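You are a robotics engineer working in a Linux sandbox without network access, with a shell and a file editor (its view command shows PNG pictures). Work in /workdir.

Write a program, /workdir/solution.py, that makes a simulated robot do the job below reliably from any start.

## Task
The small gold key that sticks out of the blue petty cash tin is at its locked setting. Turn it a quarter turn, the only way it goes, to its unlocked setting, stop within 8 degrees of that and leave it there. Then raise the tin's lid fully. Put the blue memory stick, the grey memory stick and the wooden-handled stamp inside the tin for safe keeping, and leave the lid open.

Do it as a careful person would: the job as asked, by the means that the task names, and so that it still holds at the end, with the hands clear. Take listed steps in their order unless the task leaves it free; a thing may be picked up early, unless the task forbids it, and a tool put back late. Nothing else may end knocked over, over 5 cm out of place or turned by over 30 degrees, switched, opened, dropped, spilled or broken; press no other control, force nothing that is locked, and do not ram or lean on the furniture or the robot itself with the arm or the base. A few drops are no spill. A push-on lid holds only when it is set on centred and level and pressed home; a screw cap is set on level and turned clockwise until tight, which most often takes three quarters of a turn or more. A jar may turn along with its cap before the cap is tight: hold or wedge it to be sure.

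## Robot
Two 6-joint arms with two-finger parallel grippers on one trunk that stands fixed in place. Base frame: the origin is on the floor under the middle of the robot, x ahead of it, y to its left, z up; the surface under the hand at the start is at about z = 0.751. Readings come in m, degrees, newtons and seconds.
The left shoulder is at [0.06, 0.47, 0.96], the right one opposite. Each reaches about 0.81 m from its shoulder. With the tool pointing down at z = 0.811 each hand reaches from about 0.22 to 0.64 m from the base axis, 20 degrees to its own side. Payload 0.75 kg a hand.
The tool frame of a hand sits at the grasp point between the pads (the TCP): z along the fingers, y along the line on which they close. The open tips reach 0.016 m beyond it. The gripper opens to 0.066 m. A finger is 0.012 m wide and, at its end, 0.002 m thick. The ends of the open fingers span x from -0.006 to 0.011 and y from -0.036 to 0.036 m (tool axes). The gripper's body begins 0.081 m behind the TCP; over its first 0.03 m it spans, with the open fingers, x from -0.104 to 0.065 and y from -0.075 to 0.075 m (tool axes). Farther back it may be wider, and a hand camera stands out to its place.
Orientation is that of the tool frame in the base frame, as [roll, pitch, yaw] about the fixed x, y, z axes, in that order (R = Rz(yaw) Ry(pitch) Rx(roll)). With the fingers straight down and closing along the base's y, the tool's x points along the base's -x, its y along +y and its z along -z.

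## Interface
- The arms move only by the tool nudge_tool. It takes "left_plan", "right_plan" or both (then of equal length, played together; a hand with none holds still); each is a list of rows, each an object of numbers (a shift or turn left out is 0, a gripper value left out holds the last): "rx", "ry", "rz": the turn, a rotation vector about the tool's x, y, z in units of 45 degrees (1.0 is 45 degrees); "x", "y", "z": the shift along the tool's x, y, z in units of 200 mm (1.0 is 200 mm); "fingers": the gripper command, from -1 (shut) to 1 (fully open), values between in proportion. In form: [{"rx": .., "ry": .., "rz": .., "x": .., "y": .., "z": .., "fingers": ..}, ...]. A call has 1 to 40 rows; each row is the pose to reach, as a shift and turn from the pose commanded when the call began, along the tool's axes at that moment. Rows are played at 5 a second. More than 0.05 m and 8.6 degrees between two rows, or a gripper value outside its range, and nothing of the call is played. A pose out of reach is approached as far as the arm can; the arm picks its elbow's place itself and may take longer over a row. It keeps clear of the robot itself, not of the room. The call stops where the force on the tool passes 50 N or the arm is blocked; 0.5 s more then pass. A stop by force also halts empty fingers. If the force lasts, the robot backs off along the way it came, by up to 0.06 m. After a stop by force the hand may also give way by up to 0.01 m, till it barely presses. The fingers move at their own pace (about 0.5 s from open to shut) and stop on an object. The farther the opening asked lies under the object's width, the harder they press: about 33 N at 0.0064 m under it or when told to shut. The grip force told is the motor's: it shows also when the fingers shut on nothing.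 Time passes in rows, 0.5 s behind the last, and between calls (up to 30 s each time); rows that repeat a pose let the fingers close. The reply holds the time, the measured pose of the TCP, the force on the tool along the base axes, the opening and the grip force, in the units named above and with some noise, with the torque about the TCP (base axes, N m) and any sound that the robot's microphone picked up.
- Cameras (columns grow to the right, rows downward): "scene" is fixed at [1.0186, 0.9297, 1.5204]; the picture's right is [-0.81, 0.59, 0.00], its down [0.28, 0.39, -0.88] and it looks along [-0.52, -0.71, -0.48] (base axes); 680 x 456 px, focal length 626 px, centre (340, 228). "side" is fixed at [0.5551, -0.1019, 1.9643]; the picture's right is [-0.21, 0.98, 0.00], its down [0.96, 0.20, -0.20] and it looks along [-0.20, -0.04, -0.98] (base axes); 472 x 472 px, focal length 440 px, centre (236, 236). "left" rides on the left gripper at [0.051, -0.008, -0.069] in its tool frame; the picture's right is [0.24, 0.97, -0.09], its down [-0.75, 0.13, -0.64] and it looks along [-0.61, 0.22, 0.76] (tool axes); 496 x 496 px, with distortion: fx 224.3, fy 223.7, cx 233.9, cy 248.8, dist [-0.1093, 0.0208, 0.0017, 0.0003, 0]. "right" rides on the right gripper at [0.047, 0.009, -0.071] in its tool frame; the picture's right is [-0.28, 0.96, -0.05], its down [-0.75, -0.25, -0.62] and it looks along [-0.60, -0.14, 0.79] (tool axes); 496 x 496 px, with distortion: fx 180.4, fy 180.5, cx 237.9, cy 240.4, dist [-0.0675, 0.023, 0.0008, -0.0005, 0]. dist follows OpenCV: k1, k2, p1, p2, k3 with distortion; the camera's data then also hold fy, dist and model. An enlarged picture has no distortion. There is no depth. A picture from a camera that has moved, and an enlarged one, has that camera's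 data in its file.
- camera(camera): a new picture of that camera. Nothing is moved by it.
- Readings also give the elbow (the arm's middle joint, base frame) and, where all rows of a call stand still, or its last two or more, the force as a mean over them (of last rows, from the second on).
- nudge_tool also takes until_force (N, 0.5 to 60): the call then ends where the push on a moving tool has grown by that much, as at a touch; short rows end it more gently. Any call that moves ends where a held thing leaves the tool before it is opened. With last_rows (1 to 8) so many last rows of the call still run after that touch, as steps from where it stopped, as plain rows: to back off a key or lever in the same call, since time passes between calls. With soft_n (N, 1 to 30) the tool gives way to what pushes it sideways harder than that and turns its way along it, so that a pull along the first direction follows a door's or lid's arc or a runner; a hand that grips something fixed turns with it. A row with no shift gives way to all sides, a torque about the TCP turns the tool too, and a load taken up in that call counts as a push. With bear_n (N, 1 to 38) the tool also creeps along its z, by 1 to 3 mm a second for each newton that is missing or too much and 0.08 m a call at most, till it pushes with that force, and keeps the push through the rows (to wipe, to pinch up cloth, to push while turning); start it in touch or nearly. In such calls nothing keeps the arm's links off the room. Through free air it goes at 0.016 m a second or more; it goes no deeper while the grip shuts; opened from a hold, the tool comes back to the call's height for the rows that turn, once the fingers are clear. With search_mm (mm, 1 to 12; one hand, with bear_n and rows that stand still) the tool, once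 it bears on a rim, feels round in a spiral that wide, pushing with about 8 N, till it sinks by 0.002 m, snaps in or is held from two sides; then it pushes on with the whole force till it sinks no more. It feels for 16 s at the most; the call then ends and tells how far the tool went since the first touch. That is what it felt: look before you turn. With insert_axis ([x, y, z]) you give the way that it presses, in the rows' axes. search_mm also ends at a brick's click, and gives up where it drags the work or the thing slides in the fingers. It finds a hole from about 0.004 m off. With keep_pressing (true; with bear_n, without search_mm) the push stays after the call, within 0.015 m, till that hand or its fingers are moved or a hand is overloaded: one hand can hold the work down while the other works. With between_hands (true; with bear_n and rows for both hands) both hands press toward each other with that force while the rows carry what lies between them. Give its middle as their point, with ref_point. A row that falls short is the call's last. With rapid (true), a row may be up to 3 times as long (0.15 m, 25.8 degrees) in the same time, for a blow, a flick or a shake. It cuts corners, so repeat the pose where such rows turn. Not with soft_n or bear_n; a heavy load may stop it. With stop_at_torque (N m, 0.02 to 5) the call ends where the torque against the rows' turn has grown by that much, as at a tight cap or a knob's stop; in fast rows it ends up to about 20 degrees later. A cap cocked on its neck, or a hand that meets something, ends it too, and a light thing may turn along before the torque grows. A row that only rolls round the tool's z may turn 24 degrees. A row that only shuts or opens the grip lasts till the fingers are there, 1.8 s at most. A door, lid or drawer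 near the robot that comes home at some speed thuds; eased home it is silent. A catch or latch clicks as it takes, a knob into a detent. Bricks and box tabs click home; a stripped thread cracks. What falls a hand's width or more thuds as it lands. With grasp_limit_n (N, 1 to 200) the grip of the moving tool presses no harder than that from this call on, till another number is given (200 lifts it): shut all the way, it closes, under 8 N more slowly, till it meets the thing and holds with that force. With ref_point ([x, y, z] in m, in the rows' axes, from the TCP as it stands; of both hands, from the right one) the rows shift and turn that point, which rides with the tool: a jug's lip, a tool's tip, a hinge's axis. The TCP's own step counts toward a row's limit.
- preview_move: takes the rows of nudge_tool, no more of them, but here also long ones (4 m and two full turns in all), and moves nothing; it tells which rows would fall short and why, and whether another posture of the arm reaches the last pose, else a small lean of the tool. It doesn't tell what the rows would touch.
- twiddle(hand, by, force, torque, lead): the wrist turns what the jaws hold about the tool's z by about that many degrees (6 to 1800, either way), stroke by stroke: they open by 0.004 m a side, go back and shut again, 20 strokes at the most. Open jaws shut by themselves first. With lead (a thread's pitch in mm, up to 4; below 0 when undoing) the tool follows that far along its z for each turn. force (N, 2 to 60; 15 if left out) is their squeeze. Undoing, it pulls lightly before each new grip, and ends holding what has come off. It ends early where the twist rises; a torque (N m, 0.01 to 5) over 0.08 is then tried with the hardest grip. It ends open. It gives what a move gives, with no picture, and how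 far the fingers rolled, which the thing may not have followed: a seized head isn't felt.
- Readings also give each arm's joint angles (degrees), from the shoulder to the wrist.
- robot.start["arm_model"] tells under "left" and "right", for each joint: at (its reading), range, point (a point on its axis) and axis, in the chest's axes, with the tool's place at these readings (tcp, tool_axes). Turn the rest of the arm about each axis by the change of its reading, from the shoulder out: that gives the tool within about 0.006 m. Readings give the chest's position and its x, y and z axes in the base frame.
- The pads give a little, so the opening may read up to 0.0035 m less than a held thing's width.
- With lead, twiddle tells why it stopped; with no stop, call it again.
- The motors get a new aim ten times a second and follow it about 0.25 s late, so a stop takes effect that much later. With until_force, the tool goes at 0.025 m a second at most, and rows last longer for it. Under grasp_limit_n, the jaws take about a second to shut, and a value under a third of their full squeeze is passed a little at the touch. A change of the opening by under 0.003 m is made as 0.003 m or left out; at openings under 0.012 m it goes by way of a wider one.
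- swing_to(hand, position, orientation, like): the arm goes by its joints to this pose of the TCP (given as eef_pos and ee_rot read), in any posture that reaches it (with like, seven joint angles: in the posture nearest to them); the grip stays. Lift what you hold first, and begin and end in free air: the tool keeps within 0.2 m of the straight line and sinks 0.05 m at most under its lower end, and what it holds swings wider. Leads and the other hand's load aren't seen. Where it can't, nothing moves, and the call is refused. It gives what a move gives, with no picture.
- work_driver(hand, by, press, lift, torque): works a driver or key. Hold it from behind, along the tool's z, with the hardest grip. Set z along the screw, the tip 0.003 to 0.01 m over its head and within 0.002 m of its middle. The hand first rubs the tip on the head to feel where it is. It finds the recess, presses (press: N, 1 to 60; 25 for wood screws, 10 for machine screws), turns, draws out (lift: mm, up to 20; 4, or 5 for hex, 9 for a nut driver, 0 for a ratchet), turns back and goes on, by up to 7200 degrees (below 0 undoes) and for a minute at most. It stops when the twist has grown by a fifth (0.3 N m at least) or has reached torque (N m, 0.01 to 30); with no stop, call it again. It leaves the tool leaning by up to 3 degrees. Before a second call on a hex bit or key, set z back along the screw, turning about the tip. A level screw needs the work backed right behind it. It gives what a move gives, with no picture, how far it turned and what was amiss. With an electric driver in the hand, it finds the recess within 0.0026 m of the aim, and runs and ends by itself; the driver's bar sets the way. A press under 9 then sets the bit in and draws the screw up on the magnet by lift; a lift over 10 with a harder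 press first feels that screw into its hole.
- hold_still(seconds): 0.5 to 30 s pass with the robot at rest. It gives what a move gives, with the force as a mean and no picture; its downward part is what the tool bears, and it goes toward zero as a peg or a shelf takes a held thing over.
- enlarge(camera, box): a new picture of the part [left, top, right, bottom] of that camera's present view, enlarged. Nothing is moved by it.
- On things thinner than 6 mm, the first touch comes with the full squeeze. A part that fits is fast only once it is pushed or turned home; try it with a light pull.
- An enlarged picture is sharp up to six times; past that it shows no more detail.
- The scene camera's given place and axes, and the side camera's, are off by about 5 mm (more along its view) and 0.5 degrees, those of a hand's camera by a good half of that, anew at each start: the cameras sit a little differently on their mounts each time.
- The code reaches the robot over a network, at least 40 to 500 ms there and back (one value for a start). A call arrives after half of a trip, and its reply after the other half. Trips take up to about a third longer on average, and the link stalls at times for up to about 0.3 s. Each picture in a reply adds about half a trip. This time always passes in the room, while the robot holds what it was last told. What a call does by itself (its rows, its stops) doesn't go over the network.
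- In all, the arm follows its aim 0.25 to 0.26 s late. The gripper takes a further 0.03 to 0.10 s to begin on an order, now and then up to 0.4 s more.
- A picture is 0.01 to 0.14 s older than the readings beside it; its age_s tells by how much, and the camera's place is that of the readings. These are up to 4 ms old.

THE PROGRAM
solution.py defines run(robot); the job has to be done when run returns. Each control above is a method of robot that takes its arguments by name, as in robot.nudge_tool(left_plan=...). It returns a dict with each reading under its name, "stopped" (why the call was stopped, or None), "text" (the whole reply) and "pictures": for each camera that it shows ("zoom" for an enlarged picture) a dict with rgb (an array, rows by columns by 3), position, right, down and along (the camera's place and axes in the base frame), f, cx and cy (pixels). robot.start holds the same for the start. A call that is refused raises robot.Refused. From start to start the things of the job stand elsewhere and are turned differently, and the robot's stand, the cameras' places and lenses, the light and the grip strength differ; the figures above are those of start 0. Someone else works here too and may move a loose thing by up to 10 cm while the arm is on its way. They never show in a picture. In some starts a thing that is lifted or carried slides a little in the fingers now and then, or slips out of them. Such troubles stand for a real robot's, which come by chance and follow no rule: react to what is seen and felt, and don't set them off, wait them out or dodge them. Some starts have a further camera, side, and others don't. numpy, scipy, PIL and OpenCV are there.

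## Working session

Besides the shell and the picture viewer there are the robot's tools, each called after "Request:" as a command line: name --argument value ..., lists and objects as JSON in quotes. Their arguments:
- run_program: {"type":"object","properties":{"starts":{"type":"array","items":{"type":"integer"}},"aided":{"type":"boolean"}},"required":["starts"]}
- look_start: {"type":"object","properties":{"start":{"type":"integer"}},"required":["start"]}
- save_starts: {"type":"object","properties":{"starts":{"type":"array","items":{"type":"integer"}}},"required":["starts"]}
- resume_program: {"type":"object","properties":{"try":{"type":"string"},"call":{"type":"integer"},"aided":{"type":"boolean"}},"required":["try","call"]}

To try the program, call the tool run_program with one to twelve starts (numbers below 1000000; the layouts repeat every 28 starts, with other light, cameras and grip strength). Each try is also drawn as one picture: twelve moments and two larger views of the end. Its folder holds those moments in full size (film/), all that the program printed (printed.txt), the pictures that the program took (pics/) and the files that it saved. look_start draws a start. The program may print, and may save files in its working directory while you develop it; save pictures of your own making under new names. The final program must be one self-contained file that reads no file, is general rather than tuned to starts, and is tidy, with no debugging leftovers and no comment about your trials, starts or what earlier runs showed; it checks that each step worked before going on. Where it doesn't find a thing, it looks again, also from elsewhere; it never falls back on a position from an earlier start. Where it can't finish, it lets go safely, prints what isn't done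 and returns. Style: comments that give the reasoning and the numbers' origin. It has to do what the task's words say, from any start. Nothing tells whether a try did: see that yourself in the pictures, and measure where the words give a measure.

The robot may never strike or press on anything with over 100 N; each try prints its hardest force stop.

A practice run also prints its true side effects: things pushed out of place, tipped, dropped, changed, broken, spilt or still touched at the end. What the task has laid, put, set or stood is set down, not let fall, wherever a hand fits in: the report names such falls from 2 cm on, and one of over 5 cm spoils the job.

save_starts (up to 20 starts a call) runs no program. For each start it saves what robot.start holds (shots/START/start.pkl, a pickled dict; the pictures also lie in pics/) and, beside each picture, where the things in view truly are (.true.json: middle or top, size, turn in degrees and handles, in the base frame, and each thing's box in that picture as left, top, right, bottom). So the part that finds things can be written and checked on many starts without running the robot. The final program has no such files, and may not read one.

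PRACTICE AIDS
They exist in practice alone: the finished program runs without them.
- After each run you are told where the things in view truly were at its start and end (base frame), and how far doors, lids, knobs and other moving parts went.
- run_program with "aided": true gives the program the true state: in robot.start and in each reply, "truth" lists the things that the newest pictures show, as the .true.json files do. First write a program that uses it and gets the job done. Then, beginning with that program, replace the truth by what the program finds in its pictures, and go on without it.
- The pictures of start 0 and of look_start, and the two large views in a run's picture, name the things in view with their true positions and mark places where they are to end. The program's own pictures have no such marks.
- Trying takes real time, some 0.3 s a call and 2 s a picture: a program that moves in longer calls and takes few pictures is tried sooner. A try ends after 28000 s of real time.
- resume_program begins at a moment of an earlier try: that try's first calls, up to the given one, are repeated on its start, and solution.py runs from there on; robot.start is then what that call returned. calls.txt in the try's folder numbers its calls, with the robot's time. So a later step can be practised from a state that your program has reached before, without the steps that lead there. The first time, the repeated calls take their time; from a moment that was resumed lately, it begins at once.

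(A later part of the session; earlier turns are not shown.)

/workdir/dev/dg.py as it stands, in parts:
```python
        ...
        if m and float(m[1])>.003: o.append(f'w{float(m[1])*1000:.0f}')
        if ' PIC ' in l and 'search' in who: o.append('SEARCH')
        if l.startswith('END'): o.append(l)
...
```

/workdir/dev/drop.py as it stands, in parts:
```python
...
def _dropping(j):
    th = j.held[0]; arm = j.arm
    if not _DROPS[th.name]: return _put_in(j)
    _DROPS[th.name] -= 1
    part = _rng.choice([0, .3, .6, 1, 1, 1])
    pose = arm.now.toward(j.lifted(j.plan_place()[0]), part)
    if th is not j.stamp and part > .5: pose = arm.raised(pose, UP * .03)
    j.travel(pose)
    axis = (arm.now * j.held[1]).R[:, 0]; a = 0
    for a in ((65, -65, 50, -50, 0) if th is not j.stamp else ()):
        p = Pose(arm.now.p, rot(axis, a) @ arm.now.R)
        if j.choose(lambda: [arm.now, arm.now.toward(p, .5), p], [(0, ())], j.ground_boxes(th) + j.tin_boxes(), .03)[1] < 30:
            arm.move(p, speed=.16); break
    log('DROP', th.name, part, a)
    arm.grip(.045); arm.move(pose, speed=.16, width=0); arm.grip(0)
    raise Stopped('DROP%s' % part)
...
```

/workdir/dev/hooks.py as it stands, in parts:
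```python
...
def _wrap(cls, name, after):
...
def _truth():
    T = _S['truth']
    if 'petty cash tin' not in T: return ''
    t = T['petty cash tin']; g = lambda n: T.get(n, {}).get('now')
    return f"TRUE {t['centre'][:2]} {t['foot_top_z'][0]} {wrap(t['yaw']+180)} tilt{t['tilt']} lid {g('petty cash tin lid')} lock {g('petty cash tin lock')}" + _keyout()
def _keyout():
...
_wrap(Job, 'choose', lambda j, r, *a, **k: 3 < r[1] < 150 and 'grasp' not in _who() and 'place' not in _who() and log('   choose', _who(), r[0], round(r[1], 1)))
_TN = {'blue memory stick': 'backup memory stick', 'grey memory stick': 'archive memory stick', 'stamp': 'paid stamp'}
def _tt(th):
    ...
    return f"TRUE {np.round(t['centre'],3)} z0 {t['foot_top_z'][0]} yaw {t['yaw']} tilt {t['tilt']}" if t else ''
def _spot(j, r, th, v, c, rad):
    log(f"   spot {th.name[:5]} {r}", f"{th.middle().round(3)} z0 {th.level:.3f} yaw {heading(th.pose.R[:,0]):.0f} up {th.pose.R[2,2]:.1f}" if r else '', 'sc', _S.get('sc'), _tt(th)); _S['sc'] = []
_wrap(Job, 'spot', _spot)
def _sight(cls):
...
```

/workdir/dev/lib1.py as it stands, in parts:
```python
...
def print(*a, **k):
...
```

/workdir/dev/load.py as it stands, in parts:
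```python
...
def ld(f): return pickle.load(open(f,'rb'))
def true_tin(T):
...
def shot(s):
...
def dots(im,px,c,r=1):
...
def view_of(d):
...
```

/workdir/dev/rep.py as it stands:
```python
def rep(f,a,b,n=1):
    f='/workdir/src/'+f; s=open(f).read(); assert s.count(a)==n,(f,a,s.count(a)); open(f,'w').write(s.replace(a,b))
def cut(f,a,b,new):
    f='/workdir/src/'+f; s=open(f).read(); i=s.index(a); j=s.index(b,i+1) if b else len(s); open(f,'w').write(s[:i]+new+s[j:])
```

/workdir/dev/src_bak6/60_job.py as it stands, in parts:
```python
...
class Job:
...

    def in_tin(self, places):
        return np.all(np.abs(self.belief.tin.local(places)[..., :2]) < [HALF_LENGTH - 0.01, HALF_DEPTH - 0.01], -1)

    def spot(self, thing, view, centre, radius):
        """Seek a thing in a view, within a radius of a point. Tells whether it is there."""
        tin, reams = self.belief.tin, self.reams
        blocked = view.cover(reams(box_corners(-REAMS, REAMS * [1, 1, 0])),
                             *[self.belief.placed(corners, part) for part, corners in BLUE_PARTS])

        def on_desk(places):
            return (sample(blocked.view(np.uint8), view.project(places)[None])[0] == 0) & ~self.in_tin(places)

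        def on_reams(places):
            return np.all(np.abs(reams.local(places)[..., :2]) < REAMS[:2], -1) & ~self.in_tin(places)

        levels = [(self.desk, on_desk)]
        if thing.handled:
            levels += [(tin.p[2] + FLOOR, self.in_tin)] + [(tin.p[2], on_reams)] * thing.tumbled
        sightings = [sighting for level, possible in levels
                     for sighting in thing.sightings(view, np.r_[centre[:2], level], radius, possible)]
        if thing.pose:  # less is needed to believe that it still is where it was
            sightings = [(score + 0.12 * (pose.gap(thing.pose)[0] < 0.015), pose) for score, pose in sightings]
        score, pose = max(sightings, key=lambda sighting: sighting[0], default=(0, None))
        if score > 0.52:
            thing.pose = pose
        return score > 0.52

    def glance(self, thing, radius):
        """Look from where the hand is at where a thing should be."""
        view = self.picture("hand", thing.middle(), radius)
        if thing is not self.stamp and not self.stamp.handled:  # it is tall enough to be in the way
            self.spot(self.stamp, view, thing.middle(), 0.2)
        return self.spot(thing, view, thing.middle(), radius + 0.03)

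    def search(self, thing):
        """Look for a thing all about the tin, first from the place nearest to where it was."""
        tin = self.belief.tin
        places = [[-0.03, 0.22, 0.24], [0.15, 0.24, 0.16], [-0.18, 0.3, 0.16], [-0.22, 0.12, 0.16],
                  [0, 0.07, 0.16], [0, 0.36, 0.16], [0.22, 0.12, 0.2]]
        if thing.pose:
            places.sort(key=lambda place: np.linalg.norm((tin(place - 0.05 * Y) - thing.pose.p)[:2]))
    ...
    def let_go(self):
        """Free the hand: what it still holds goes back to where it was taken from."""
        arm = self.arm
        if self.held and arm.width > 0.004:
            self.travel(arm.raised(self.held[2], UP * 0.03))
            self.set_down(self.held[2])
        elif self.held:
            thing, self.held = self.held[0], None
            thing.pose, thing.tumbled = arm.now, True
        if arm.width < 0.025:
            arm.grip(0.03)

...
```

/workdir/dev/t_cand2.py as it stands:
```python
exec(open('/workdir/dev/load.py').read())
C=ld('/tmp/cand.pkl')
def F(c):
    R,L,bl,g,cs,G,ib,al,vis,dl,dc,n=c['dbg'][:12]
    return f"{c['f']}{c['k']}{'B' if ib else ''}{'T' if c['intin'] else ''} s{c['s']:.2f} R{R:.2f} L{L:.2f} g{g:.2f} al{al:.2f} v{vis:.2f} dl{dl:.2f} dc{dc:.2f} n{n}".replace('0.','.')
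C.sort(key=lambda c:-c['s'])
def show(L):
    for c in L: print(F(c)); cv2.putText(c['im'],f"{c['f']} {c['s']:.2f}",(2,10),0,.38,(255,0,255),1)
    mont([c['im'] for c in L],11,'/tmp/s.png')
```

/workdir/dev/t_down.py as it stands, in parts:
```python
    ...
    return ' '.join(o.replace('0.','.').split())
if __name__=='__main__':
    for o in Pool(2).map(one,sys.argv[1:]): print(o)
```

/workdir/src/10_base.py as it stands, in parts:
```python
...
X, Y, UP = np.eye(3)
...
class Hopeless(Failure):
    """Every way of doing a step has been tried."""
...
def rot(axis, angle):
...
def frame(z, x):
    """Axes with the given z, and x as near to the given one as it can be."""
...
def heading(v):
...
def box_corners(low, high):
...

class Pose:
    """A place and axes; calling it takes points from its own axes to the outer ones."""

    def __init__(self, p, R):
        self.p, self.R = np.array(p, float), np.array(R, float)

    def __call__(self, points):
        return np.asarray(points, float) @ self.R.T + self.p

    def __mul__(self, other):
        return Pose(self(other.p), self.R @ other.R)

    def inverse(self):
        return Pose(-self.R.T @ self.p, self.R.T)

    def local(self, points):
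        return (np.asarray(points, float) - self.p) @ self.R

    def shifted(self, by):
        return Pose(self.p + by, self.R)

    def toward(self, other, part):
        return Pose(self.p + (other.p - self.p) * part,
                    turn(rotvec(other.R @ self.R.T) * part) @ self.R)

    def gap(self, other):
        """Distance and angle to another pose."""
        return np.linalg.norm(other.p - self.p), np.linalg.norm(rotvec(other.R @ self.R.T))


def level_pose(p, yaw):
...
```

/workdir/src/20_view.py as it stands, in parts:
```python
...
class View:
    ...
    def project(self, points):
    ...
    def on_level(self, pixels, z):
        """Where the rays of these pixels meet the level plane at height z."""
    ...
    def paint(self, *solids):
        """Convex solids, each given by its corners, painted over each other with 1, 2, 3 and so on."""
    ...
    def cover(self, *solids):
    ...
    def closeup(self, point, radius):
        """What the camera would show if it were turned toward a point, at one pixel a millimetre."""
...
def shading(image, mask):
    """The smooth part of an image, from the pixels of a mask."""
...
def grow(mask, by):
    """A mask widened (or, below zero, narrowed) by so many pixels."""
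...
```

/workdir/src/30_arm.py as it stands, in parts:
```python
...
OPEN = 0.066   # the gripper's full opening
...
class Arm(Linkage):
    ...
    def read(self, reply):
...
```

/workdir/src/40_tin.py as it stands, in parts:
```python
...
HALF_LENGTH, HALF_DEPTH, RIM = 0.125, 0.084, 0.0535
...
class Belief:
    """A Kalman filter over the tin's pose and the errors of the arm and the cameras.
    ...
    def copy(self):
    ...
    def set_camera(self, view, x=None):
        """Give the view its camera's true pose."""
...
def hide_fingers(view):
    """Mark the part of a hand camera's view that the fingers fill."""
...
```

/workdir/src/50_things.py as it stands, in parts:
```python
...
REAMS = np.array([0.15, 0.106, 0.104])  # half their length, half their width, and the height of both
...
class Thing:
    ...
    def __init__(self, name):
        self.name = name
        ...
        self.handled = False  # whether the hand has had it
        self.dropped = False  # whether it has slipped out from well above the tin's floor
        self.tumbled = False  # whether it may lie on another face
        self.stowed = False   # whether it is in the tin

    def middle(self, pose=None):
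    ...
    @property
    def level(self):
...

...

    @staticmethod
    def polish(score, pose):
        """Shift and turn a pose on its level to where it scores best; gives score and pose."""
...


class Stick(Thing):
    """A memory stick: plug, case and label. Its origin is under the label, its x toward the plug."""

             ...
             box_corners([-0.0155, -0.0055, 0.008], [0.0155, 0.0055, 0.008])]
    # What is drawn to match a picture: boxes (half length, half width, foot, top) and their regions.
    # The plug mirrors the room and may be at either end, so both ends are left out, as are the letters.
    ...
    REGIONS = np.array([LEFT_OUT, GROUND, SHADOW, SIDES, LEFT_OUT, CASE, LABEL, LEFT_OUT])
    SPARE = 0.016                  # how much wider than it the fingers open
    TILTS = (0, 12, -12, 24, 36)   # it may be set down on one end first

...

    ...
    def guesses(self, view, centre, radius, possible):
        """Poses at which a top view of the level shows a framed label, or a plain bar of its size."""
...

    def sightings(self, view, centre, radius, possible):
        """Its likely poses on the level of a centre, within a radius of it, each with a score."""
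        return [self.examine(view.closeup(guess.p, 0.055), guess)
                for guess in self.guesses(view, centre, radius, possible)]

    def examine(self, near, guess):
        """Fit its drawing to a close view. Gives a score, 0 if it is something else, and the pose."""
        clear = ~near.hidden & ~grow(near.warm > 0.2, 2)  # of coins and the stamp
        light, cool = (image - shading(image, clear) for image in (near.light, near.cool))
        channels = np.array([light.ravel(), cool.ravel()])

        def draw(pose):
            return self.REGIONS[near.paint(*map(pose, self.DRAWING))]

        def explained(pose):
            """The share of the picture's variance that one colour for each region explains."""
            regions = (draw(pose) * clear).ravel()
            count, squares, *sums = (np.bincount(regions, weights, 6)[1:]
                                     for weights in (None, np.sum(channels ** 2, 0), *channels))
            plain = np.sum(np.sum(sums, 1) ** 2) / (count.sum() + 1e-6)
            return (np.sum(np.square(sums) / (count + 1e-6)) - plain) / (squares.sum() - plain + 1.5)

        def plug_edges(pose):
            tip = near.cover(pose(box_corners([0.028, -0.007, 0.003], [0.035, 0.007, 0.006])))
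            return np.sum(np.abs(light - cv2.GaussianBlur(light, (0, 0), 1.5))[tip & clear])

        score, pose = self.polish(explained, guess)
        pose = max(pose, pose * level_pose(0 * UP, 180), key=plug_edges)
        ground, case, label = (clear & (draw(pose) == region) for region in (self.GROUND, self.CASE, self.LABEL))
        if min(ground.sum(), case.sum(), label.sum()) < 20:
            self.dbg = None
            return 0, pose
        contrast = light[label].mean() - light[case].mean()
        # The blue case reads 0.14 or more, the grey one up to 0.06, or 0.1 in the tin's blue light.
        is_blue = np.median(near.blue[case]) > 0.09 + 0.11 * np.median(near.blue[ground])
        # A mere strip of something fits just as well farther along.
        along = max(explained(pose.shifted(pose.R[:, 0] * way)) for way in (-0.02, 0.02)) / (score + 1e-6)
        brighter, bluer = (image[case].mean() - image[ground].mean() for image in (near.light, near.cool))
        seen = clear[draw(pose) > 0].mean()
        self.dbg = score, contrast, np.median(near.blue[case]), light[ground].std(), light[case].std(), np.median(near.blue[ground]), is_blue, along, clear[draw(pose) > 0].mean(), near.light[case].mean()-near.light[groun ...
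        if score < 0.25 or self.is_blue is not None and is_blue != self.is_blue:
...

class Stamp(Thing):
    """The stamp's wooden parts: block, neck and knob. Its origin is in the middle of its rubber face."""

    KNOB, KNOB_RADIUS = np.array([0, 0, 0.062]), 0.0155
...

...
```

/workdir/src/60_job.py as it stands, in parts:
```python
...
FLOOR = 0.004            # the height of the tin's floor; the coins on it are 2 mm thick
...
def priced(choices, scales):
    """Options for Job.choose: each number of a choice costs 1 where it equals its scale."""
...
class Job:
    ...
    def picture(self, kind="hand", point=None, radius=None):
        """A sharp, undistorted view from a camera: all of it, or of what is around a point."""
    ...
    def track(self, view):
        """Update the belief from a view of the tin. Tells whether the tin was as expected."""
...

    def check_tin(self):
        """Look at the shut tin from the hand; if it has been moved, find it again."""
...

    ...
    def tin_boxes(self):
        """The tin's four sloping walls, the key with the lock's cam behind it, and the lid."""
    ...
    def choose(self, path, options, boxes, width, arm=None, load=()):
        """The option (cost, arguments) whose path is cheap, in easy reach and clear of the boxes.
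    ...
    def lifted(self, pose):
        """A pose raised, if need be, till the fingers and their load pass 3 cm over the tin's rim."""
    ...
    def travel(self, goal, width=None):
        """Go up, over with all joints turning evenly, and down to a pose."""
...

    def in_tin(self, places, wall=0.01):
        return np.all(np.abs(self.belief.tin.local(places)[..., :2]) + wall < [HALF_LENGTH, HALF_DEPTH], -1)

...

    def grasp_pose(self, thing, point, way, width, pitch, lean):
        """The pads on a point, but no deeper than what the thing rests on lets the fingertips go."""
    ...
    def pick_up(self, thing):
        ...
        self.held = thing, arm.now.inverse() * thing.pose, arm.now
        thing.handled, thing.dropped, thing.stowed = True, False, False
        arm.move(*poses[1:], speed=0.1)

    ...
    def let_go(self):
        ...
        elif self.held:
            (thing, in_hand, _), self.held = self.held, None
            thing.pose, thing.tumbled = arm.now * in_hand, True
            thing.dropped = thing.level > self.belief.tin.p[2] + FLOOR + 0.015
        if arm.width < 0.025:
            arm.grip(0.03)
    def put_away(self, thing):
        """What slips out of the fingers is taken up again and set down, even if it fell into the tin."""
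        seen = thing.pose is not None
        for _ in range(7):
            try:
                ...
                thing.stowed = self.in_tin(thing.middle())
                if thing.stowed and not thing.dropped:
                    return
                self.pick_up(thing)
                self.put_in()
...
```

```bash
cd /workdir && python - <<'E'
exec(open('dev/rep.py').read())
rep('10_base.py','''class Pose:
''','''def crosses(start, ends, low, high):
    """Which of the straight lines from a start to these ends pass through a box."""
    first, second = ((np.asarray(corner) - start) / (ends - start + 1e-12) for corner in (low, high))
    return np.minimum(first, second).max(-1).clip(0) < np.maximum(first, second).min(-1).clip(None, 1)


class Pose:
''')
cut('50_things.py',"    # What is drawn to match a picture","    SPARE = 0.016",'''    # What is drawn to match a picture: boxes as region, half length, half width, foot and top, in mm.
    # The plug mirrors the room and may be at either end, so both ends are left out, as are the letters.
    LEFT_OUT, GROUND, SHADOW, SIDES, CASE, LABEL = range(6)
    LABEL_DOWN = [(GROUND, 36, 20, 0, 8), (SHADOW, 23.5, 12.5, 0, 0), (SIDES, 19.5, 8, 0, 8),
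                  (LEFT_OUT, 38, 7, 0, 7), (CASE, 19.5, 8, 8, 8)]
    LABEL_UP = LABEL_DOWN + [(LABEL, 14.3, 5.1, 8, 8), (LEFT_OUT, 12, 3.5, 8, 8)]
    ON_EDGE = [(GROUND, 36, 17, 0, 17), (SHADOW, 23.5, 9, 0, 0), (SIDES, 19.5, 5, 0, 17),
               (LEFT_OUT, 38, 3, 3, 15), (CASE, 19.5, 3, 17, 17)]
''')
cut('50_things.py',"    def sightings(self, view, centre, radius, possible):","\n\nclass Stamp",'''    def sightings(self, view, centre, radius, possible):
        """Its likely poses on the level of a centre, within a radius of it, each with a score."""
        for guess in self.guesses(view, centre, radius, possible):
            near = view.closeup(guess.p, 0.055)
            for drawing in [self.LABEL_UP] + [self.LABEL_DOWN, self.ON_EDGE] * self.tumbled:
                yield self.examine(near, guess, drawing)

    def examine(self, near, guess, drawing):
        """Fit a drawing to a close view. Gives a score, 0 if it shows something else, and the pose."""
        clear = ~near.hidden & ~grow(near.warm > 0.2, 2)  # of coins and the stamp
        light, cool = (image - shading(image, clear) for image in (near.light, near.cool))
        channels = np.array([light.ravel(), cool.ravel()])
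        names = np.array([self.LEFT_OUT] + [box[0] for box in drawing])
        solids = [box_corners([-x, -y, foot], [x, y, top]) / 1000 for _, x, y, foot, top in drawing]

        def draw(pose):
            return names[near.paint(*map(pose, solids))]

        def explained(pose):
            """The share of the picture's variance that one colour for each region explains."""
            regions = (draw(pose) * clear).ravel()
            count, squares, *sums = (np.bincount(regions, weights, 6)[1:]
                                     for weights in (None, np.sum(channels ** 2, 0), *channels))
            plain = np.sum(np.sum(sums, 1) ** 2) / (count.sum() + 1e-6)
            return (np.sum(np.square(sums) / (count + 1e-6)) - plain) / (squares.sum() - plain + 1.5)

        def plug_edges(pose):
            tip = near.cover(pose(box_corners([0.028, -0.007, 0.003], [0.035, 0.007, 0.006])))
            return np.sum(np.abs(light - cv2.GaussianBlur(light, (0, 0), 1.5))[tip & clear])

        score, pose = self.polish(explained, guess)
        pose = max(pose, pose * level_pose(0 * UP, 180), key=plug_edges)
        ground, case, label = (clear & (draw(pose) == name) for name in (self.GROUND, self.CASE, self.LABEL))
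        self.dbg = None
        if score < 0.25 or min(ground.sum(), case.sum()) < 20:
            return 0, pose
        # The blue case reads 0.14 or more, the grey one up to 0.06, or 0.1 in the tin's blue light.
        is_blue = np.median(near.blue[case]) > 0.09 + 0.11 * np.median(near.blue[ground])
        brighter, bluer = (image[case].mean() - image[ground].mean() for image in (near.light, near.cool))
        seen = clear[draw(pose) > 0].mean()
        # A strip of something longer fits just as well farther along; a stick fits at most two thirds as well.
        along = max(explained(pose.shifted(pose.R[:, 0] * way)) for way in (-0.02, 0.02)) / score
        self.dbg = score, (light[label].mean() - light[case].mean() if label.any() else 0), np.median(near.blue[case]), light[ground].std(), len(drawing) + (drawing is self.ON_EDGE), np.median(near.blue[ground]), is_blue, along, seen, brighter, bluer, case.sum()
        score -= min(light[ground].std(), 0.25) + 1.5 * max(along - 0.65, 0) + 0.5 * max(0.8 - seen, 0)
        if label.sum() > 20:
            mark = light[label].mean() - light[case].mean()
            fits = 0.17 < mark < (1.2 if is_blue else 0.65)
        else:  # it has to be seen whole; what is both darker and redder is a row of coins
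            mark = 3 * bluer if is_blue else 0.05
            fits = seen > 0.8 and max(brighter, bluer) > -0.1
        return (score + min(mark, 0.3)) * (fits and self.is_blue in (None, is_blue)), pose
''')
rep('50_things.py',"[:10]:","[:8]:")
rep('50_things.py',"""        self.dropped = False  # whether it has slipped out from well above the tin's floor
""","""        self.dropped = False  # whether it has fallen to where it is
""")
cut('60_job.py',"    def in_tin(self","    def grasp_pose",'''    def in_tin(self, places):
        return np.all(np.abs(self.belief.tin.local(places)[..., :2]) < [HALF_LENGTH, HALF_DEPTH], -1)

    def sightings(self, thing, view, centre, radius):
        """Where a view may show a thing, within a radius of a point: poses with their scores."""
        tin, eye = self.belief.tin, view.pose.p

        def on_reams(places):
            return np.all(np.abs(self.reams.local(places)[..., :2]) < REAMS[:2], -1)

        def near_enough(places):
            return np.linalg.norm(places - self.arm.shoulder, axis=-1) < self.arm.lengths.sum() + 0.02

        def possible(on_level, places):
            """In sight; without its label, a stick can't be told from lower than 35 degrees."""
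            clear = (eye - places)[..., 2] > 0.57 * thing.tumbled * np.linalg.norm(eye - places, axis=-1)
            for box, low, high in self.tin_boxes() + [(self.reams, -REAMS, REAMS * [1, 1, 0])]:
                clear &= ~crosses(box.local(eye), box.local(places + 0.008 * UP), low, high)
            return clear & on_level(places)

        levels = [(self.desk, near_enough)]
        if thing.handled:  # the tin's floor is near enough to the top of the reams to stand for both
            levels += [(tin.p[2] + FLOOR, on_reams if thing.tumbled else self.in_tin)]
        return [sighting for height, on_level in levels
                for sighting in thing.sightings(view, np.r_[centre[:2], height], radius, partial(possible, on_level))]

    def spot(self, thing, view, centre, radius):
        """Tells whether a view shows a thing. Less is needed to believe that it still is where it was."""
        return thing.accept([(score + 0.12 * (thing.pose is not None and pose.gap(thing.pose)[0] < 0.015), pose)
                             for score, pose in self.sightings(thing, view, centre, radius)])

    def glance(self, thing, radius):
        """Look from where the hand is at where a thing should be."""
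        view = self.picture("hand", thing.middle(), radius)
        if thing is not self.stamp and not self.stamp.handled:  # it is tall enough to be in the way
            self.spot(self.stamp, view, thing.middle(), 0.2)
        return self.spot(thing, view, thing.middle(), radius + 0.03)

    def look_at(self, point):
        """Point the hand at a point from 22 cm off, as steeply as the arm can, and take a view."""
        def path(pitch, yaw):
            R = rot(UP, heading(point - self.arm.shoulder) + yaw) @ rot(Y, -pitch) @ frame(-UP, -X)
            return [self.lifted(Pose(point - 0.22 * R[:, 2], R))]
        ways = itertools.product(range(0, 61, 5), range(-60, 61, 20))
        way, _ = self.choose(path, priced(ways, [20, 40]), self.tin_boxes(), OPEN)
        self.travel(*path(*way), OPEN)
        view = self.picture()
        self.track(view)
        return view

    def search(self, thing):
        """Look for a thing in the tin and all about it, first where it was, till a sighting is beyond doubt."""
        tin = self.belief.tin
        about = [(-0.03, 0.2), (0.15, 0.2), (-0.2, 0.25), (-0.22, 0.05), (0, 0.35), (0.22, 0.1)]
        points = [tin([u, n, -REAMS[2]]) for u, n in about] + [tin.p] * thing.handled
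        if thing.pose:
            points.sort(key=lambda point: np.linalg.norm((point - thing.pose.p)[:2]))
        sightings = []
        for point in points:
            sightings += self.sightings(thing, self.look_at(point), point, 0.2)
            if thing.accept(sightings, least=0.7):
                return
        if thing.accept(sightings):
            return
        for name, side in itertools.product(self.fixed, (-1, 1)):
            centre = tin([0.15 * side, 0.15, -REAMS[2]])
            if self.spot(thing, self.picture(name, centre, 0.22), centre, 0.25):
                return
        if thing.tumbled:
            raise Hopeless("it wasn't found")
        thing.tumbled = True
        self.search(thing)

''')
rep('50_things.py','''    @staticmethod
    def polish''','''    def accept(self, sightings, least=0.52):
        """Take the best of these sightings as its pose, if that scores enough. Tells whether it did."""
        score, pose = max(sightings, key=lambda sighting: sighting[0], default=(0, None))
        if score > least:
            self.pose = pose
        return score > least

    @staticmethod
    def polish''')
rep('60_job.py',"        thing.handled, thing.dropped, thing.stowed = True, False, False\n","        thing.handled, thing.dropped = True, False\n")
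rep('60_job.py','''            (thing, in_hand, _), self.held = self.held, None
            thing.pose, thing.tumbled = arm.now * in_hand, True
            thing.dropped = thing.level > self.belief.tin.p[2] + FLOOR + 0.015
''','''            thing, self.held = self.held[0], None
            thing.pose, thing.dropped, thing.tumbled = arm.now, True, True
''')
rep('60_job.py','''        """What slips out of the fingers is taken up again and set down, even if it fell into the tin."""
        seen = thing.pose is not None
        for _ in range(7):''','''        """Take a thing up and set it down in the tin, afresh after each mishap, till it is seen there."""
        seen = thing.pose is not None
        for _ in range(6):''')
rep('60_job.py','''                if thing.stowed and not thing.dropped:
                    return
''','''                if thing.stowed:
                    if thing.dropped:
                        raise Hopeless("it slipped from the fingers and fell into the tin")
                    return
''')
s=open('dev/hooks.py').read()
s=s.replace("def _spot(j, r, th, v, c, rad):","def _spot(th, r, *a, **k):").replace("_wrap(Job, 'spot', _spot)","_wrap(Thing, 'accept', _spot)")
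open('dev/hooks.py','w').write(s)
E
cat > dev/t_cand.py <<'E'
# collect all tumbled-mode candidates with features and thumbnails
exec(open('/workdir/dev/load.py').read())
from multiprocessing import Pool
def thumb(v,p,r=.07):
    w=copy.copy(v); w.light,w.blue,w.warm=np.moveaxis(v.rgb,2,0); n=w.closeup(p.p,r)
    im=np.clip(np.dstack([n.light,n.blue,n.warm]),0,255).astype(np.uint8).copy()
    dots(im,n.project(p(Stick.PARTS[1][Stick.PARTS[1][:,2]>0])),(255,0,0)); return im
class Rb: start=shot(0)[0]
def one(f):
    d=ld(f)
    if d['cam'] not in('left','right') or not d['now']: return []
    b=Belief(); b.x=d['x']
    if b.x[b.LID_ANGLE]<90 or 'measure<face' in d['who'] or 'check_tin' in d['who'] or 'put_in' in d['who']: return []
    v=b.set_camera(view_of(d)); hide_fingers(v)
    T={k[0]:d['truth'][k] for k in('backup memory stick','archive memory stick') if k in d['truth']}
    M=b.tin*true_tin(d['truth']).inverse()
    K=Stick('s',None); K.tumbled=K.handled=True; S=[]; tin=b.tin
    j=Job(Rb); j.belief=b; j.arm=j.arms[d['cam']=='right']; j.reams=tin*Pose(*ld('/workdir/dev/reams%d.pkl'%(int(f.split('start')[1].split('/')[0])%28)))
    ex=K.examine
    def e2(*a):
        r=ex(*a)
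        if K.dbg: S.append((*r,K.dbg,j.in_tin(r[1].p)))
        return r
    K.examine=e2
    j.sightings(K,v,v.on_level(v.centre-[0,80],tin.p[2]-.104),.22)
    out=[]
    for s,p,dbg,intin in sorted(S,key=lambda s:-s[0]):
        k=min(T,key=lambda k:np.linalg.norm(M(T[k]['centre'])-p.p))
        if np.linalg.norm(M(T[k]['centre'])-p.p)>.025: k='X'
        if any(np.linalg.norm(p.p-o['p'])<.015 and o['dbg'][6]==dbg[6] or k!='X' and k==o['k'] and o['dbg'][6]==dbg[6] for o in out): continue
        out.append(dict(f=f.split('runs/0')[1][:-4].replace('v','').replace('_start',':'),k=k,s=s,p=p.p,dbg=dbg,intin=int(intin),im=thumb(v,p),edge=k!='X' and np.ptp(T[k]['foot_top_z'])>.014))
    return out
if __name__=='__main__':
    fs=[f for r in sys.argv[2:] for f in sorted(glob.glob(f'/workdir/runs/{r}/v*.pkl'))][::int(sys.argv[1])]
    C=sum(Pool(2).map(one,fs,1),[]); pickle.dump(C,open('/tmp/cand.pkl','wb'))
E
cat > dev/t_cand3.py <<'E'
exec(open('/workdir/dev/t_cand2.py').read())
for it in 0,1:
  for k in 'ab':
    for dr in 7,5,6:
      L=[c for c in C if c['k']==k and c['intin']==it and c['dbg'][4]==dr and c['dbg'][6]==(k=='b') and c['dbg'][8]>.7]
      if L: print(k,'tin' if it else 'desk',{7:'up',5:'down',6:'edge'}[dr],len(L),np.percentile([c['s'] for c in L],[10,25,50,90]).round(2),'truly edge',sum(c['edge'] for c in L))
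print('edge',' '.join(f"{c['f']}{c['k']}{c['dbg'][4]}:{c['s']:.2f}" for c in C if c['edge'] and not c['intin']))
show([c for c in C if c['k']=='X' or c['dbg'][6]!=(c['k']=='b')][:int(sys.argv[1])])
E
sed -i "s/ s{c\['s'\]:.2f} R/ d{cs} s{c['s']:.2f} R/" dev/t_cand2.py
time OMP_NUM_THREADS=1 timeout 570 python dev/t_cand.py 2 '048*' '050*' && python dev/t_cand3.py 16
```

```text
a desk up 16 [0.77 0.83 0.9  0.94] truly edge 0
a desk down 3 [0.7  0.72 0.74 0.76] truly edge 0
a desk edge 6 [0.3  0.31 0.37 0.57] truly edge 5
b desk up 14 [0.92 0.97 1.04 1.08] truly edge 0
b desk down 12 [1.01 1.02 1.04 1.04] truly edge 0
a tin up 1 [0.94 0.94 0.94 0.94] truly edge 0
b tin up 9 [0.   0.38 0.82 0.88] truly edge 0
b tin down 16 [0.53 0.59 0.65 0.69] truly edge 2
b tin edge 2 [0.64 0.67 0.72 0.8 ] truly edge 1
edge 50:9/43a6:0.54 50:9/33a6:0.42 50:9/29a6:0.32 50:9/35a6:0.30 50:9/25a6:0.30
50:46/49XB d7 s.83 R.63 L-.01 g.10 al.53 v1.00 dl.51 dc.16 n81
50:46/39X d6 s.82 R.84 L.00 g.07 al.30 v1.00 dl-.72 dc-.00 n205
50:46/37X d6 s.81 R.84 L.00 g.07 al.40 v1.00 dl-.69 dc-.00 n190
50:46/41X d6 s.81 R.83 L.00 g.07 al.26 v1.00 dl-.75 dc-.00 n194
50:46/37X d6 s.80 R.83 L.00 g.07 al.27 v1.00 dl-.74 dc.00 n189
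50:46/41X d6 s.76 R.79 L.00 g.08 al.35 v1.00 dl-.70 dc-.00 n189
50:46/39X d5 s.65 R.67 L.00 g.07 al.53 v1.00 dl-.51 dc-.00 n429
48:46/26bT d5 s.65 R.67 L.00 g.07 al.42 v.93 dl.47 dc-.27 n439
50:46/39X d6 s.62 R.69 L.00 g.12 al.38 v1.00 dl-.67 dc-.00 n189
50:46/41X d6 s.62 R.69 L.00 g.12 al.45 v1.00 dl-.66 dc-.01 n203
48:46/30XBT d5 s.60 R.42 L.00 g.12 al.66 v.99 dl-.44 dc.17 n581
50:22/15X d5 s.57 R.63 L.00 g.09 al.66 v1.00 dl.34 dc-.01 n673
48:46/28X d6 s.57 R.65 L.00 g.05 al.70 v1.00 dl-.27 dc.01 n260
48:22/32X d6 s.56 R.63 L.00 g.07 al.68 v1.00 dl-.42 dc.01 n148
48:22/30X d5 s.56 R.61 L.00 g.09 al.64 v1.00 dl.33 dc-.01 n671
48:9/17X d6 s.56 R.55 L.00 g.04 al.55 v1.00 dl-.23 dc.00 n198
real	2m46.455s
user	5m25.530s
sys	0m0.719s
```

View /tmp/s.png

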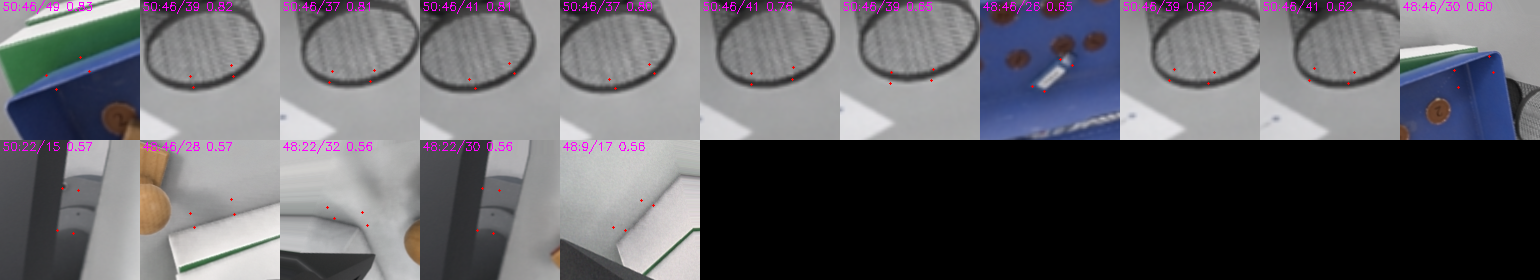

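```bash
cd /workdir && python - <<'E'
exec(open('dev/rep.py').read())
rep('50_things.py','''    ON_EDGE = [(GROUND, 36, 17, 0, 17), (SHADOW, 23.5, 9, 0, 0), (SIDES, 19.5, 5, 0, 17),
               (LEFT_OUT, 38, 3, 3, 15), (CASE, 19.5, 3, 17, 17)]
''','')
rep('50_things.py',"[self.LABEL_DOWN, self.ON_EDGE] *","[self.LABEL_DOWN] *")
rep('50_things.py'," + (drawing is self.ON_EDGE)","")
cut('50_things.py',"        if label.sum() > 20:","        return (score + min(mark",'''        if drawing is self.LABEL_UP:
            mark = light[label].mean() - light[case].mean() if label.sum() > 20 else 0
            fits = 0.17 < mark < (1.2 if is_blue else 0.65)
        elif is_blue:
            mark, fits = 3 * bluer, seen > 0.8
        else:  # the grey case is a little darker than a grey ground and, unlike coins, brighter than a blue one
            mark, fits = 0.05, seen > 0.8 and -0.5 < brighter + 2 * bluer < 0.2
''')
rep('60_job.py','''            """In sight; without its label, a stick can't be told from lower than 35 degrees."""
''','''            """Free and in sight; without its label, a stick can't be told from lower than 35 degrees."""
''')
rep('60_job.py','''            return clear & on_level(places)
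''','''            for other in self.things:
                if other.stowed:
                    clear &= np.linalg.norm((places - other.pose.p)[..., :2], axis=-1) > 0.015
            return clear & on_level(places)
''')
E
cat src/*.py dev/hooks.py dev/drop.py > solution.py; sed -i 's/\[0, .3, .6, 1, 1, 1\]/[0, 0, .15, .3]/; s/(65, -65, 50, -50, 0)/(80, -80, 65, -65, 50, -50, 0)/' dev/drop.py; cat src/*.py dev/hooks.py dev/drop.py > solution.py; python -c "import solution"; cat dev/t_things.py | head -40
```

```text
exec(open('/workdir/dev/load.py').read())
from multiprocessing import Pool
B=ld('dev/b009.pkl')
def one(f):
    d=ld(f); b=Belief(); run=f.rsplit('/',1)[0]; b.x=d['x'] if 'x' in d else B[run]
    v=b.set_camera(view_of(d)); M=b.tin*true_tin(d['truth']).inverse()
    if v.kind=='hand': hide_fingers(v)
    T={k[0]:d['truth'][k] for k in('backup memory stick','archive memory stick')}
    K=Stick('s',None); K.tumbled=bool(int(sys.argv[1])); S=[]; t0=time.time(); tin=b.tin
    blocked=v.cover(tin(box_corners(-REAMS,REAMS*[1,1,0])),*[b.placed(c,p) for p,c in BLUE_PARTS])
    L=[(tin([0,.15,-.104]),.35,lambda P:sample(blocked.view(np.uint8),v.project(P)[None])[0]==0)]
    if b.x[11]>50: L.append((tin([0,0,.005]),.14,lambda P:np.all(np.abs(tin.local(P)[...,:2])<[.115,.074],-1)))
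    for c,r,po in L:
        for s,p in K.sightings(v,c,r,po): S.append((s,p,K.dbg))
    o=f"{f.split('start')[1][:-4]:12} {time.time()-t0:.1f}s"; seen=set()
    for s,p,(e_,l,bl,g,cs,ls,ib,sc) in sorted(S,key=lambda s:-s[0]):
        D={k:np.linalg.norm(M(T[k]['centre'])-p([.006,0,.004])) for k in T}; k=min(D,key=D.get); e=D[k]
        y=wrap(heading(p.R[:,0])-T[k]['yaw']-90)
        if e>0.025 or abs(wrap(y,180))>20: k='X'
        if k in seen or (k=='X' and (l<.13 or e_<.3)): continue
        seen.add(k)
        o+=f" | {k} {s:.2f} R{e_:.2f} "+(f"y{y:.0f} " if k!='X' else str((tin.local(p.p)*100).round().astype(int)))+f"L{l:.2f} b{bl:.2f}{'!' if k!='X' and ib!=(k=='b') else ''} g{g:.2f} G{ls:.2f} S{sc:.0f}"
    return o.replace('0.','.')
if __name__=='__main__':
    for o in Pool(2).map(one,sys.argv[2:]): print(o)
```

Request:
run_program --starts '[0,22,46]' --aided true

```text
start 0: the program ran to its end; ended at 1551 s after 586 calls; force stops 0; side effects: stamp was dropped, not set down; paid stamp was let fall 74 cm into its place; picture: runs/051_start0/film.png
truly, at the start (base frame, m): petty cash tin lock middle [0.529, 0.09, 0.889], turned to 0.0 degrees (shut 0.0, open 90.0); petty cash tin lid middle [0.535, 0.02, 0.931], turned to -0.0 degrees (shut 0.0, open 105.0); backup memory stick middle [0.429, 0.224, 0.755], turned 93.0 degrees; archive memory stick middle [0.678, 0.212, 0.755], turned 91.0 degrees; petty cash tin middle [0.535, 0.017, 0.881], turned -174.0 degrees; paid stamp middle [0.303, 0.22, 0.79], turned 86.0 degrees; petty cash key middle [0.527, 0.108, 0.888], turned -174.0 degrees; laptop lid middle [0.553, -0.583, 0.876], turned to 116.3 degrees (shut 0.0, open 116.0)
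truly, at the end (base frame, m): petty cash tin lock middle [0.532, 0.088, 0.887], turned to 89.8 degrees (shut 0.0, open 90.0); petty cash tin lid middle [0.545, -0.115, 0.989], turned to 105.0 degrees (shut 0.0, open 105.0); backup memory stick middle [0.538, -0.006, 0.864], turned 47.0 degrees; cash box top [0.536, 0.015, 0.859], turned -176.0 degrees; archive memory stick middle [0.696, 0.011, 0.755], turned 16.0 degrees; petty cash tin middle [0.536, 0.015, 0.881], turned -176.0 degrees; paid stamp middle [0.111, 0.177, 0.061], turned 119.0 degrees; petty cash key middle [0.528, 0.106, 0.888], turned 13.0 degrees; coin middle [0.449, 0.039, 0.86], turned 12.0 degrees; coin middle [0.489, -0.011, 0.86], turned -160.0 degrees; coin middle [0.577, -0.004, 0.86], turned 106.0 degrees; coin middle [0.458, -0.018, 0.86], turned -113.0 degrees; ream of paper middle [0.533, 0.002, 0.829], turned -175.0 degrees; coin middle [0.609, -0.006, 0.86], turned 59.0 degrees; lid middle [0.819, 0.279, 0.961], turned 144.0 degrees; ream of paper middle [0.533, 0.002, 0.777], turned -177.0 degrees
truly, parts that move: petty cash tin lock turns from 0 (shut) to 90 (open) degrees: 0 at the start, 0 to 90 on the way, 89.8 at the end; petty cash tin lid turns from 0 (shut) to 105 (open) degrees: -0 at the start, -0 to 105 on the way, 105 at the end; laptop lid turns from 0 (shut) to 116 (open) degrees: 116.3 at the start, 116.3 to 116.3 on the way, 116.3 at the end; calculator equals key slides from 0 (shut) to 2 (open) mm: -0 at the start, -0 to -0 on the way, -0 at the end
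Leaving the grey memory stick: it couldn't be put in.
Leaving the stamp: it wasn't found.
Not done: setting the grey memory stick down in the tin.
Not done: setting the stamp down in the tin.

start 22: the program ran to its end; ended at 285 s after 163 calls; force stops 0; side effects: archive stick was dropped, not set down; archive memory stick was let fall 17 cm into its place; picture: runs/051_start22/film.png
truly, at the start (base frame, m): petty cash tin lock middle [0.495, 0.075, 0.885], turned to 0.0 degrees (shut 0.0, open 90.0); petty cash tin lid middle [0.483, 0.005, 0.927], turned to -0.0 degrees (shut 0.0, open 105.0); backup memory stick middle [0.387, 0.142, 0.751], turned 80.0 degrees; archive memory stick middle [0.657, 0.149, 0.751], turned 91.0 degrees; petty cash tin middle [0.482, 0.003, 0.877], turned 171.0 degrees; paid stamp middle [0.336, 0.257, 0.786], turned 23.0 degrees; laptop lid middle [0.42, -0.63, 0.872], turned to 116.3 degrees (shut 0.0, open 116.0); petty cash key middle [0.497, 0.093, 0.884], turned 171.0 degrees
truly, at the end (base frame, m): petty cash tin lock middle [0.497, 0.068, 0.883], turned to 90.0 degrees (shut 0.0, open 90.0); petty cash tin lid middle [0.46, -0.132, 0.985], turned to 105.0 degrees (shut 0.0, open 105.0); backup memory stick middle [0.484, -0.02, 0.861], turned 66.0 degrees; archive memory stick middle [0.769, 0.209, 0.751], turned -115.0 degrees; petty cash tin middle [0.483, -0.004, 0.877], turned 170.0 degrees; paid stamp middle [0.422, 0.005, 0.872], turned -9.0 degrees; petty cash key middle [0.499, 0.085, 0.884], turned -4.0 degrees; coin middle [0.518, -0.033, 0.856], turned 92.0 degrees; laptop lid middle [0.42, -0.63, 0.872], turned to 116.3 degrees (shut 0.0, open 116.0); coin middle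 [0.549, -0.044, 0.856], turned 45.0 degrees; ream of paper middle [0.472, -0.047, 0.825], turned 178.0 degrees; lid middle [0.87, 0.232, 0.957], turned 81.0 degrees; ream of paper middle [0.472, -0.047, 0.773], turned 176.0 degrees
truly, parts that move: petty cash tin lock turns from 0 (shut) to 90 (open) degrees: 0 at the start, 0 to 90 on the way, 90 at the end; petty cash tin lid turns from 0 (shut) to 105 (open) degrees: -0 at the start, -0 to 105 on the way, 105 at the end; laptop lid turns from 0 (shut) to 116 (open) degrees: 116.3 at the start, 116.3 to 116.3 on the way, 116.3 at the end; calculator power-off key slides from 0 (shut) to 2 (open) mm: -0 at the start, -0 to -0 on the way, -0 at the end; calculator memory plus key slides from 0 (shut) to 2 (open) mm: -0 at the start, -0 to -0 on the way, -0 at the end
Leaving the grey memory stick: it couldn't be put in.
Not done: setting the grey memory stick down in the tin.

start 46: the program ran to its end; ended at 390 s after 183 calls; force stops 1, the hardest at 62 N; side effects: archive stick was dropped, not set down; stamp was dropped, not set down; archive memory stick was let fall 17 cm into its place; paid stamp was let fall 14 cm into its place; picture: runs/051_start46/film.png
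truly, at the start (base frame, m): petty cash tin lock middle [0.525, -0.349, 0.894], turned to 0.0 degrees (shut 0.0, open 90.0); petty cash tin lid middle [0.52, -0.42, 0.936], turned to -0.0 degrees (shut 0.0, open 105.0); backup memory stick middle [0.447, -0.249, 0.759], turned 85.0 degrees; archive memory stick middle [0.697, -0.294, 0.759], turned 89.0 degrees; petty cash tin middle [0.52, -0.422, 0.886], turned 176.0 degrees; paid stamp middle [0.371, -0.281, 0.794], turned -124.0 degrees; petty cash key middle [0.526, -0.331, 0.892], turned 176.0 degrees
truly, at the end (base frame, m): petty cash tin lock middle [0.537, -0.373, 0.892], turned to 90.0 degrees (shut 0.0, open 90.0); petty cash tin lid middle [0.546, -0.577, 0.994], turned to 105.0 degrees (shut 0.0, open 105.0); backup memory stick middle [0.547, -0.447, 0.867], turned 92.0 degrees; cash box top [0.539, -0.447, 0.863], turned -177.0 degrees; archive memory stick middle [0.772, -0.327, 0.759], turned 71.0 degrees; petty cash tin middle [0.539, -0.447, 0.886], turned -177.0 degrees; paid stamp middle [0.404, -0.314, 0.771], turned -119.0 degrees; petty cash key middle [0.534, -0.356, 0.892], turned 17.0 degrees; coin middle [0.454, -0.42, 0.864], turned 11.0 degrees; coin middle [0.498, -0.423, 0.864], turned -36.0 degrees; coin middle [0.53, -0.416, 0.864], turned -83.0 degrees; coin middle [0.574, -0.419, 0.864], turned -130.0 degrees; coin middle [0.618, -0.412, 0.864], turned -177.0 degrees; coin middle [0.493, -0.47, 0.864], turned -161.0 degrees; coin middle [0.461, -0.477, 0.864], turned -114.0 degrees; coin middle [0.581, -0.466, 0.864], turned 105.0 degrees
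truly, parts that move: petty cash tin lock turns from 0 (shut) to 90 (open) degrees: 0 at the start, 0 to 90 on the way, 90 at the end; petty cash tin lid turns from 0 (shut) to 105 (open) degrees: -0 at the start, -0 to 105 on the way, 105 at the end; calculator equals key slides from 0 (shut) to 2 (open) mm: -0 at the start, -0 to -0 on the way, -0 at the end
Leaving the grey memory stick: it wasn't found.
Leaving the stamp: it couldn't be put in.
Not done: setting the grey memory stick down in the tin.
Not done: setting the stamp down in the tin.
```

```bash
cd /workdir && cat src/*.py dev/hooks.py > solution.py; cat > dev/dg.sh <<'E'
python /workdir/dev/dg.py $1 | sed "s/FAILURE //g; s/Stopped //g; s/Failure //g; s/SEARCH/S/g; s/the hand can't get at it/CANT/g; s/it has moved/MOVED/g; s/the fingers missed it/MISS/g; s/it couldn't be put in/GIVEUP/g; s/<<c/</g; s/>>/>/g; s/S S S S/S4/g; s/; the commanded pose is now the measured one//g"
E
grep -n "search" dev/dg.py; sed -i "s/'search'/'look_at'/; s/ search/ look_at/" dev/dg.py; sh dev/dg.sh 051
```

```text
9:        m=re.search(r'match tin.* q=([\d.]+).* lid ([-\d.]+) key ([-\d.]+)',l)
11:            t=re.search(r'lid ([-\d.]+|None) lock ([-\d.]+|None)( k-?\d+)?',l)
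15:        if re.search(r'play (free_lock\S* n=6|turn_to_stop\S* n=1\d)',l): o.append('T'+l.split('tw=')[1].replace('0.','.'))
22:        m=re.search(r'grip \(0,\) w=([\d.]+) gf=([\d.]+)',l)
24:        if ' PIC ' in l and 'search' in who: o.append('SEARCH')
start0 K2/0.0k0 T-.09 K42/30.8k0 T.38 K103/89.7k0 L8/7.9 w13 b0 b0 <45 MOVED> S b0 b0 w17 P1 w17 <63 DROP0.0> S b0 b0 w17 P2 g6 g0 w17 P5 <c112 thud> <115 DROP0.0> S4 lowq(c124,0.00) S S S g0 S S lowq(c137,0.00) S4 S g0 S S lowq(c154,0.00) S4 S g0 S S lowq(c171,0.00) S4 S g0 S S lowq(c188,0.00) S4 S <202 MOVED> S S lowq(c206,0.00) S4 S g0 S S lowq(c223,0.00) S4 S g0 S S lowq(c240,0.00) S4 S g0 S S lowq(c257,0.00) S4 S g1 S S lowq(c274,0.00) S4 S <288 MOVED> S S lowq(c292,0.00) S4 S g0 S S lowq(c309,0.00) S4 S g0 S S lowq(c326,0.00) S4 S g0 S S lowq(c343,0.00) S4 S g0 S S lowq(c360,0.00) S4 S <374 MOVED> S S lowq(c378,0.00) S4 S g0 S S lowq(c395,0.00) S4 S g0 S S lowq(c412,0.00) S4 S g0 S S lowq(c429,0.00) S4 S g0 S S lowq(c446,0.00) S4 S <460 MOVED> S S lowq(c464,0.00) S4 S g0 S S lowq(c481,0.00) S4 S g0 S S lowq(c498,0.00) S4 S g0 S S lowq(c515,0.00) S4 S g0 S S lowq(c532,0.00) S4 S <546 MOVED> <546 GIVEUP> s0 s0 w27 P1 <c556 thud> <c557 thud, thud> <559 DROP0.3> S4 S lowq(c570,0.00) S S <578 Hopeless it wasn't found> K100/89.8k0 END t 1551.3 calls 586 pics 263
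start22 lowq(,0.54) lowq(,0.54) lowq(,0.54) K10/0.0k0 T-.04 K47/39.8k-1 T.34 K102/90.0k-1 L9/8.4 w12 b5 b3 w17 P2 <c53 thud> <56 DROP0.0> S S b2 b2 w17 P1 g3 g1 <89 MOVED> S g5 g6 w18 P7 <c106 thud> <109 DROP0.0> S g75 <112 CANT> S g76 <114 CANT> S g75 <116 CANT> S g75 <118 CANT> <118 GIVEUP> s0 s0 w27 P1 <c128 thud> <131 DROP0.0> S s0 s0 w28 P8 K101/90.0k-1 END t 284.5 calls 163 pics 37
start46 K2/0.0k1 T-.09 K39/41.1k0 T.36 K99/90.0k0 L8/7.8 w12 b1 b0 w17 P1 <c58 thud> <61 DROP0.0> S b2 b0 w17 P1 g8 g8 w17 P4 <c103 thud> <106 DROP0.3> S4 S lowq(c117,0.00) S S <125 Hopeless it wasn't found> s0 s0 w28 P0 <c135 thud> <138 DROP0.0> S4 S lowq(c149,0.00) S S s49 s63 <c155 stopped in row 5 (right hand): the force on the tool passed its limit at 62 N> <155 stopped in row 5 (right hand): the force on the tool passed its limit at 6> S S s48 s82 <163 CANT> S s48 s68 <167 CANT> S s45 s74 <171 CANT> S s45 s69 <175 CANT> <175 GIVEUP> K87/90.0k0 END t 389.4 calls 183 pics 53
```

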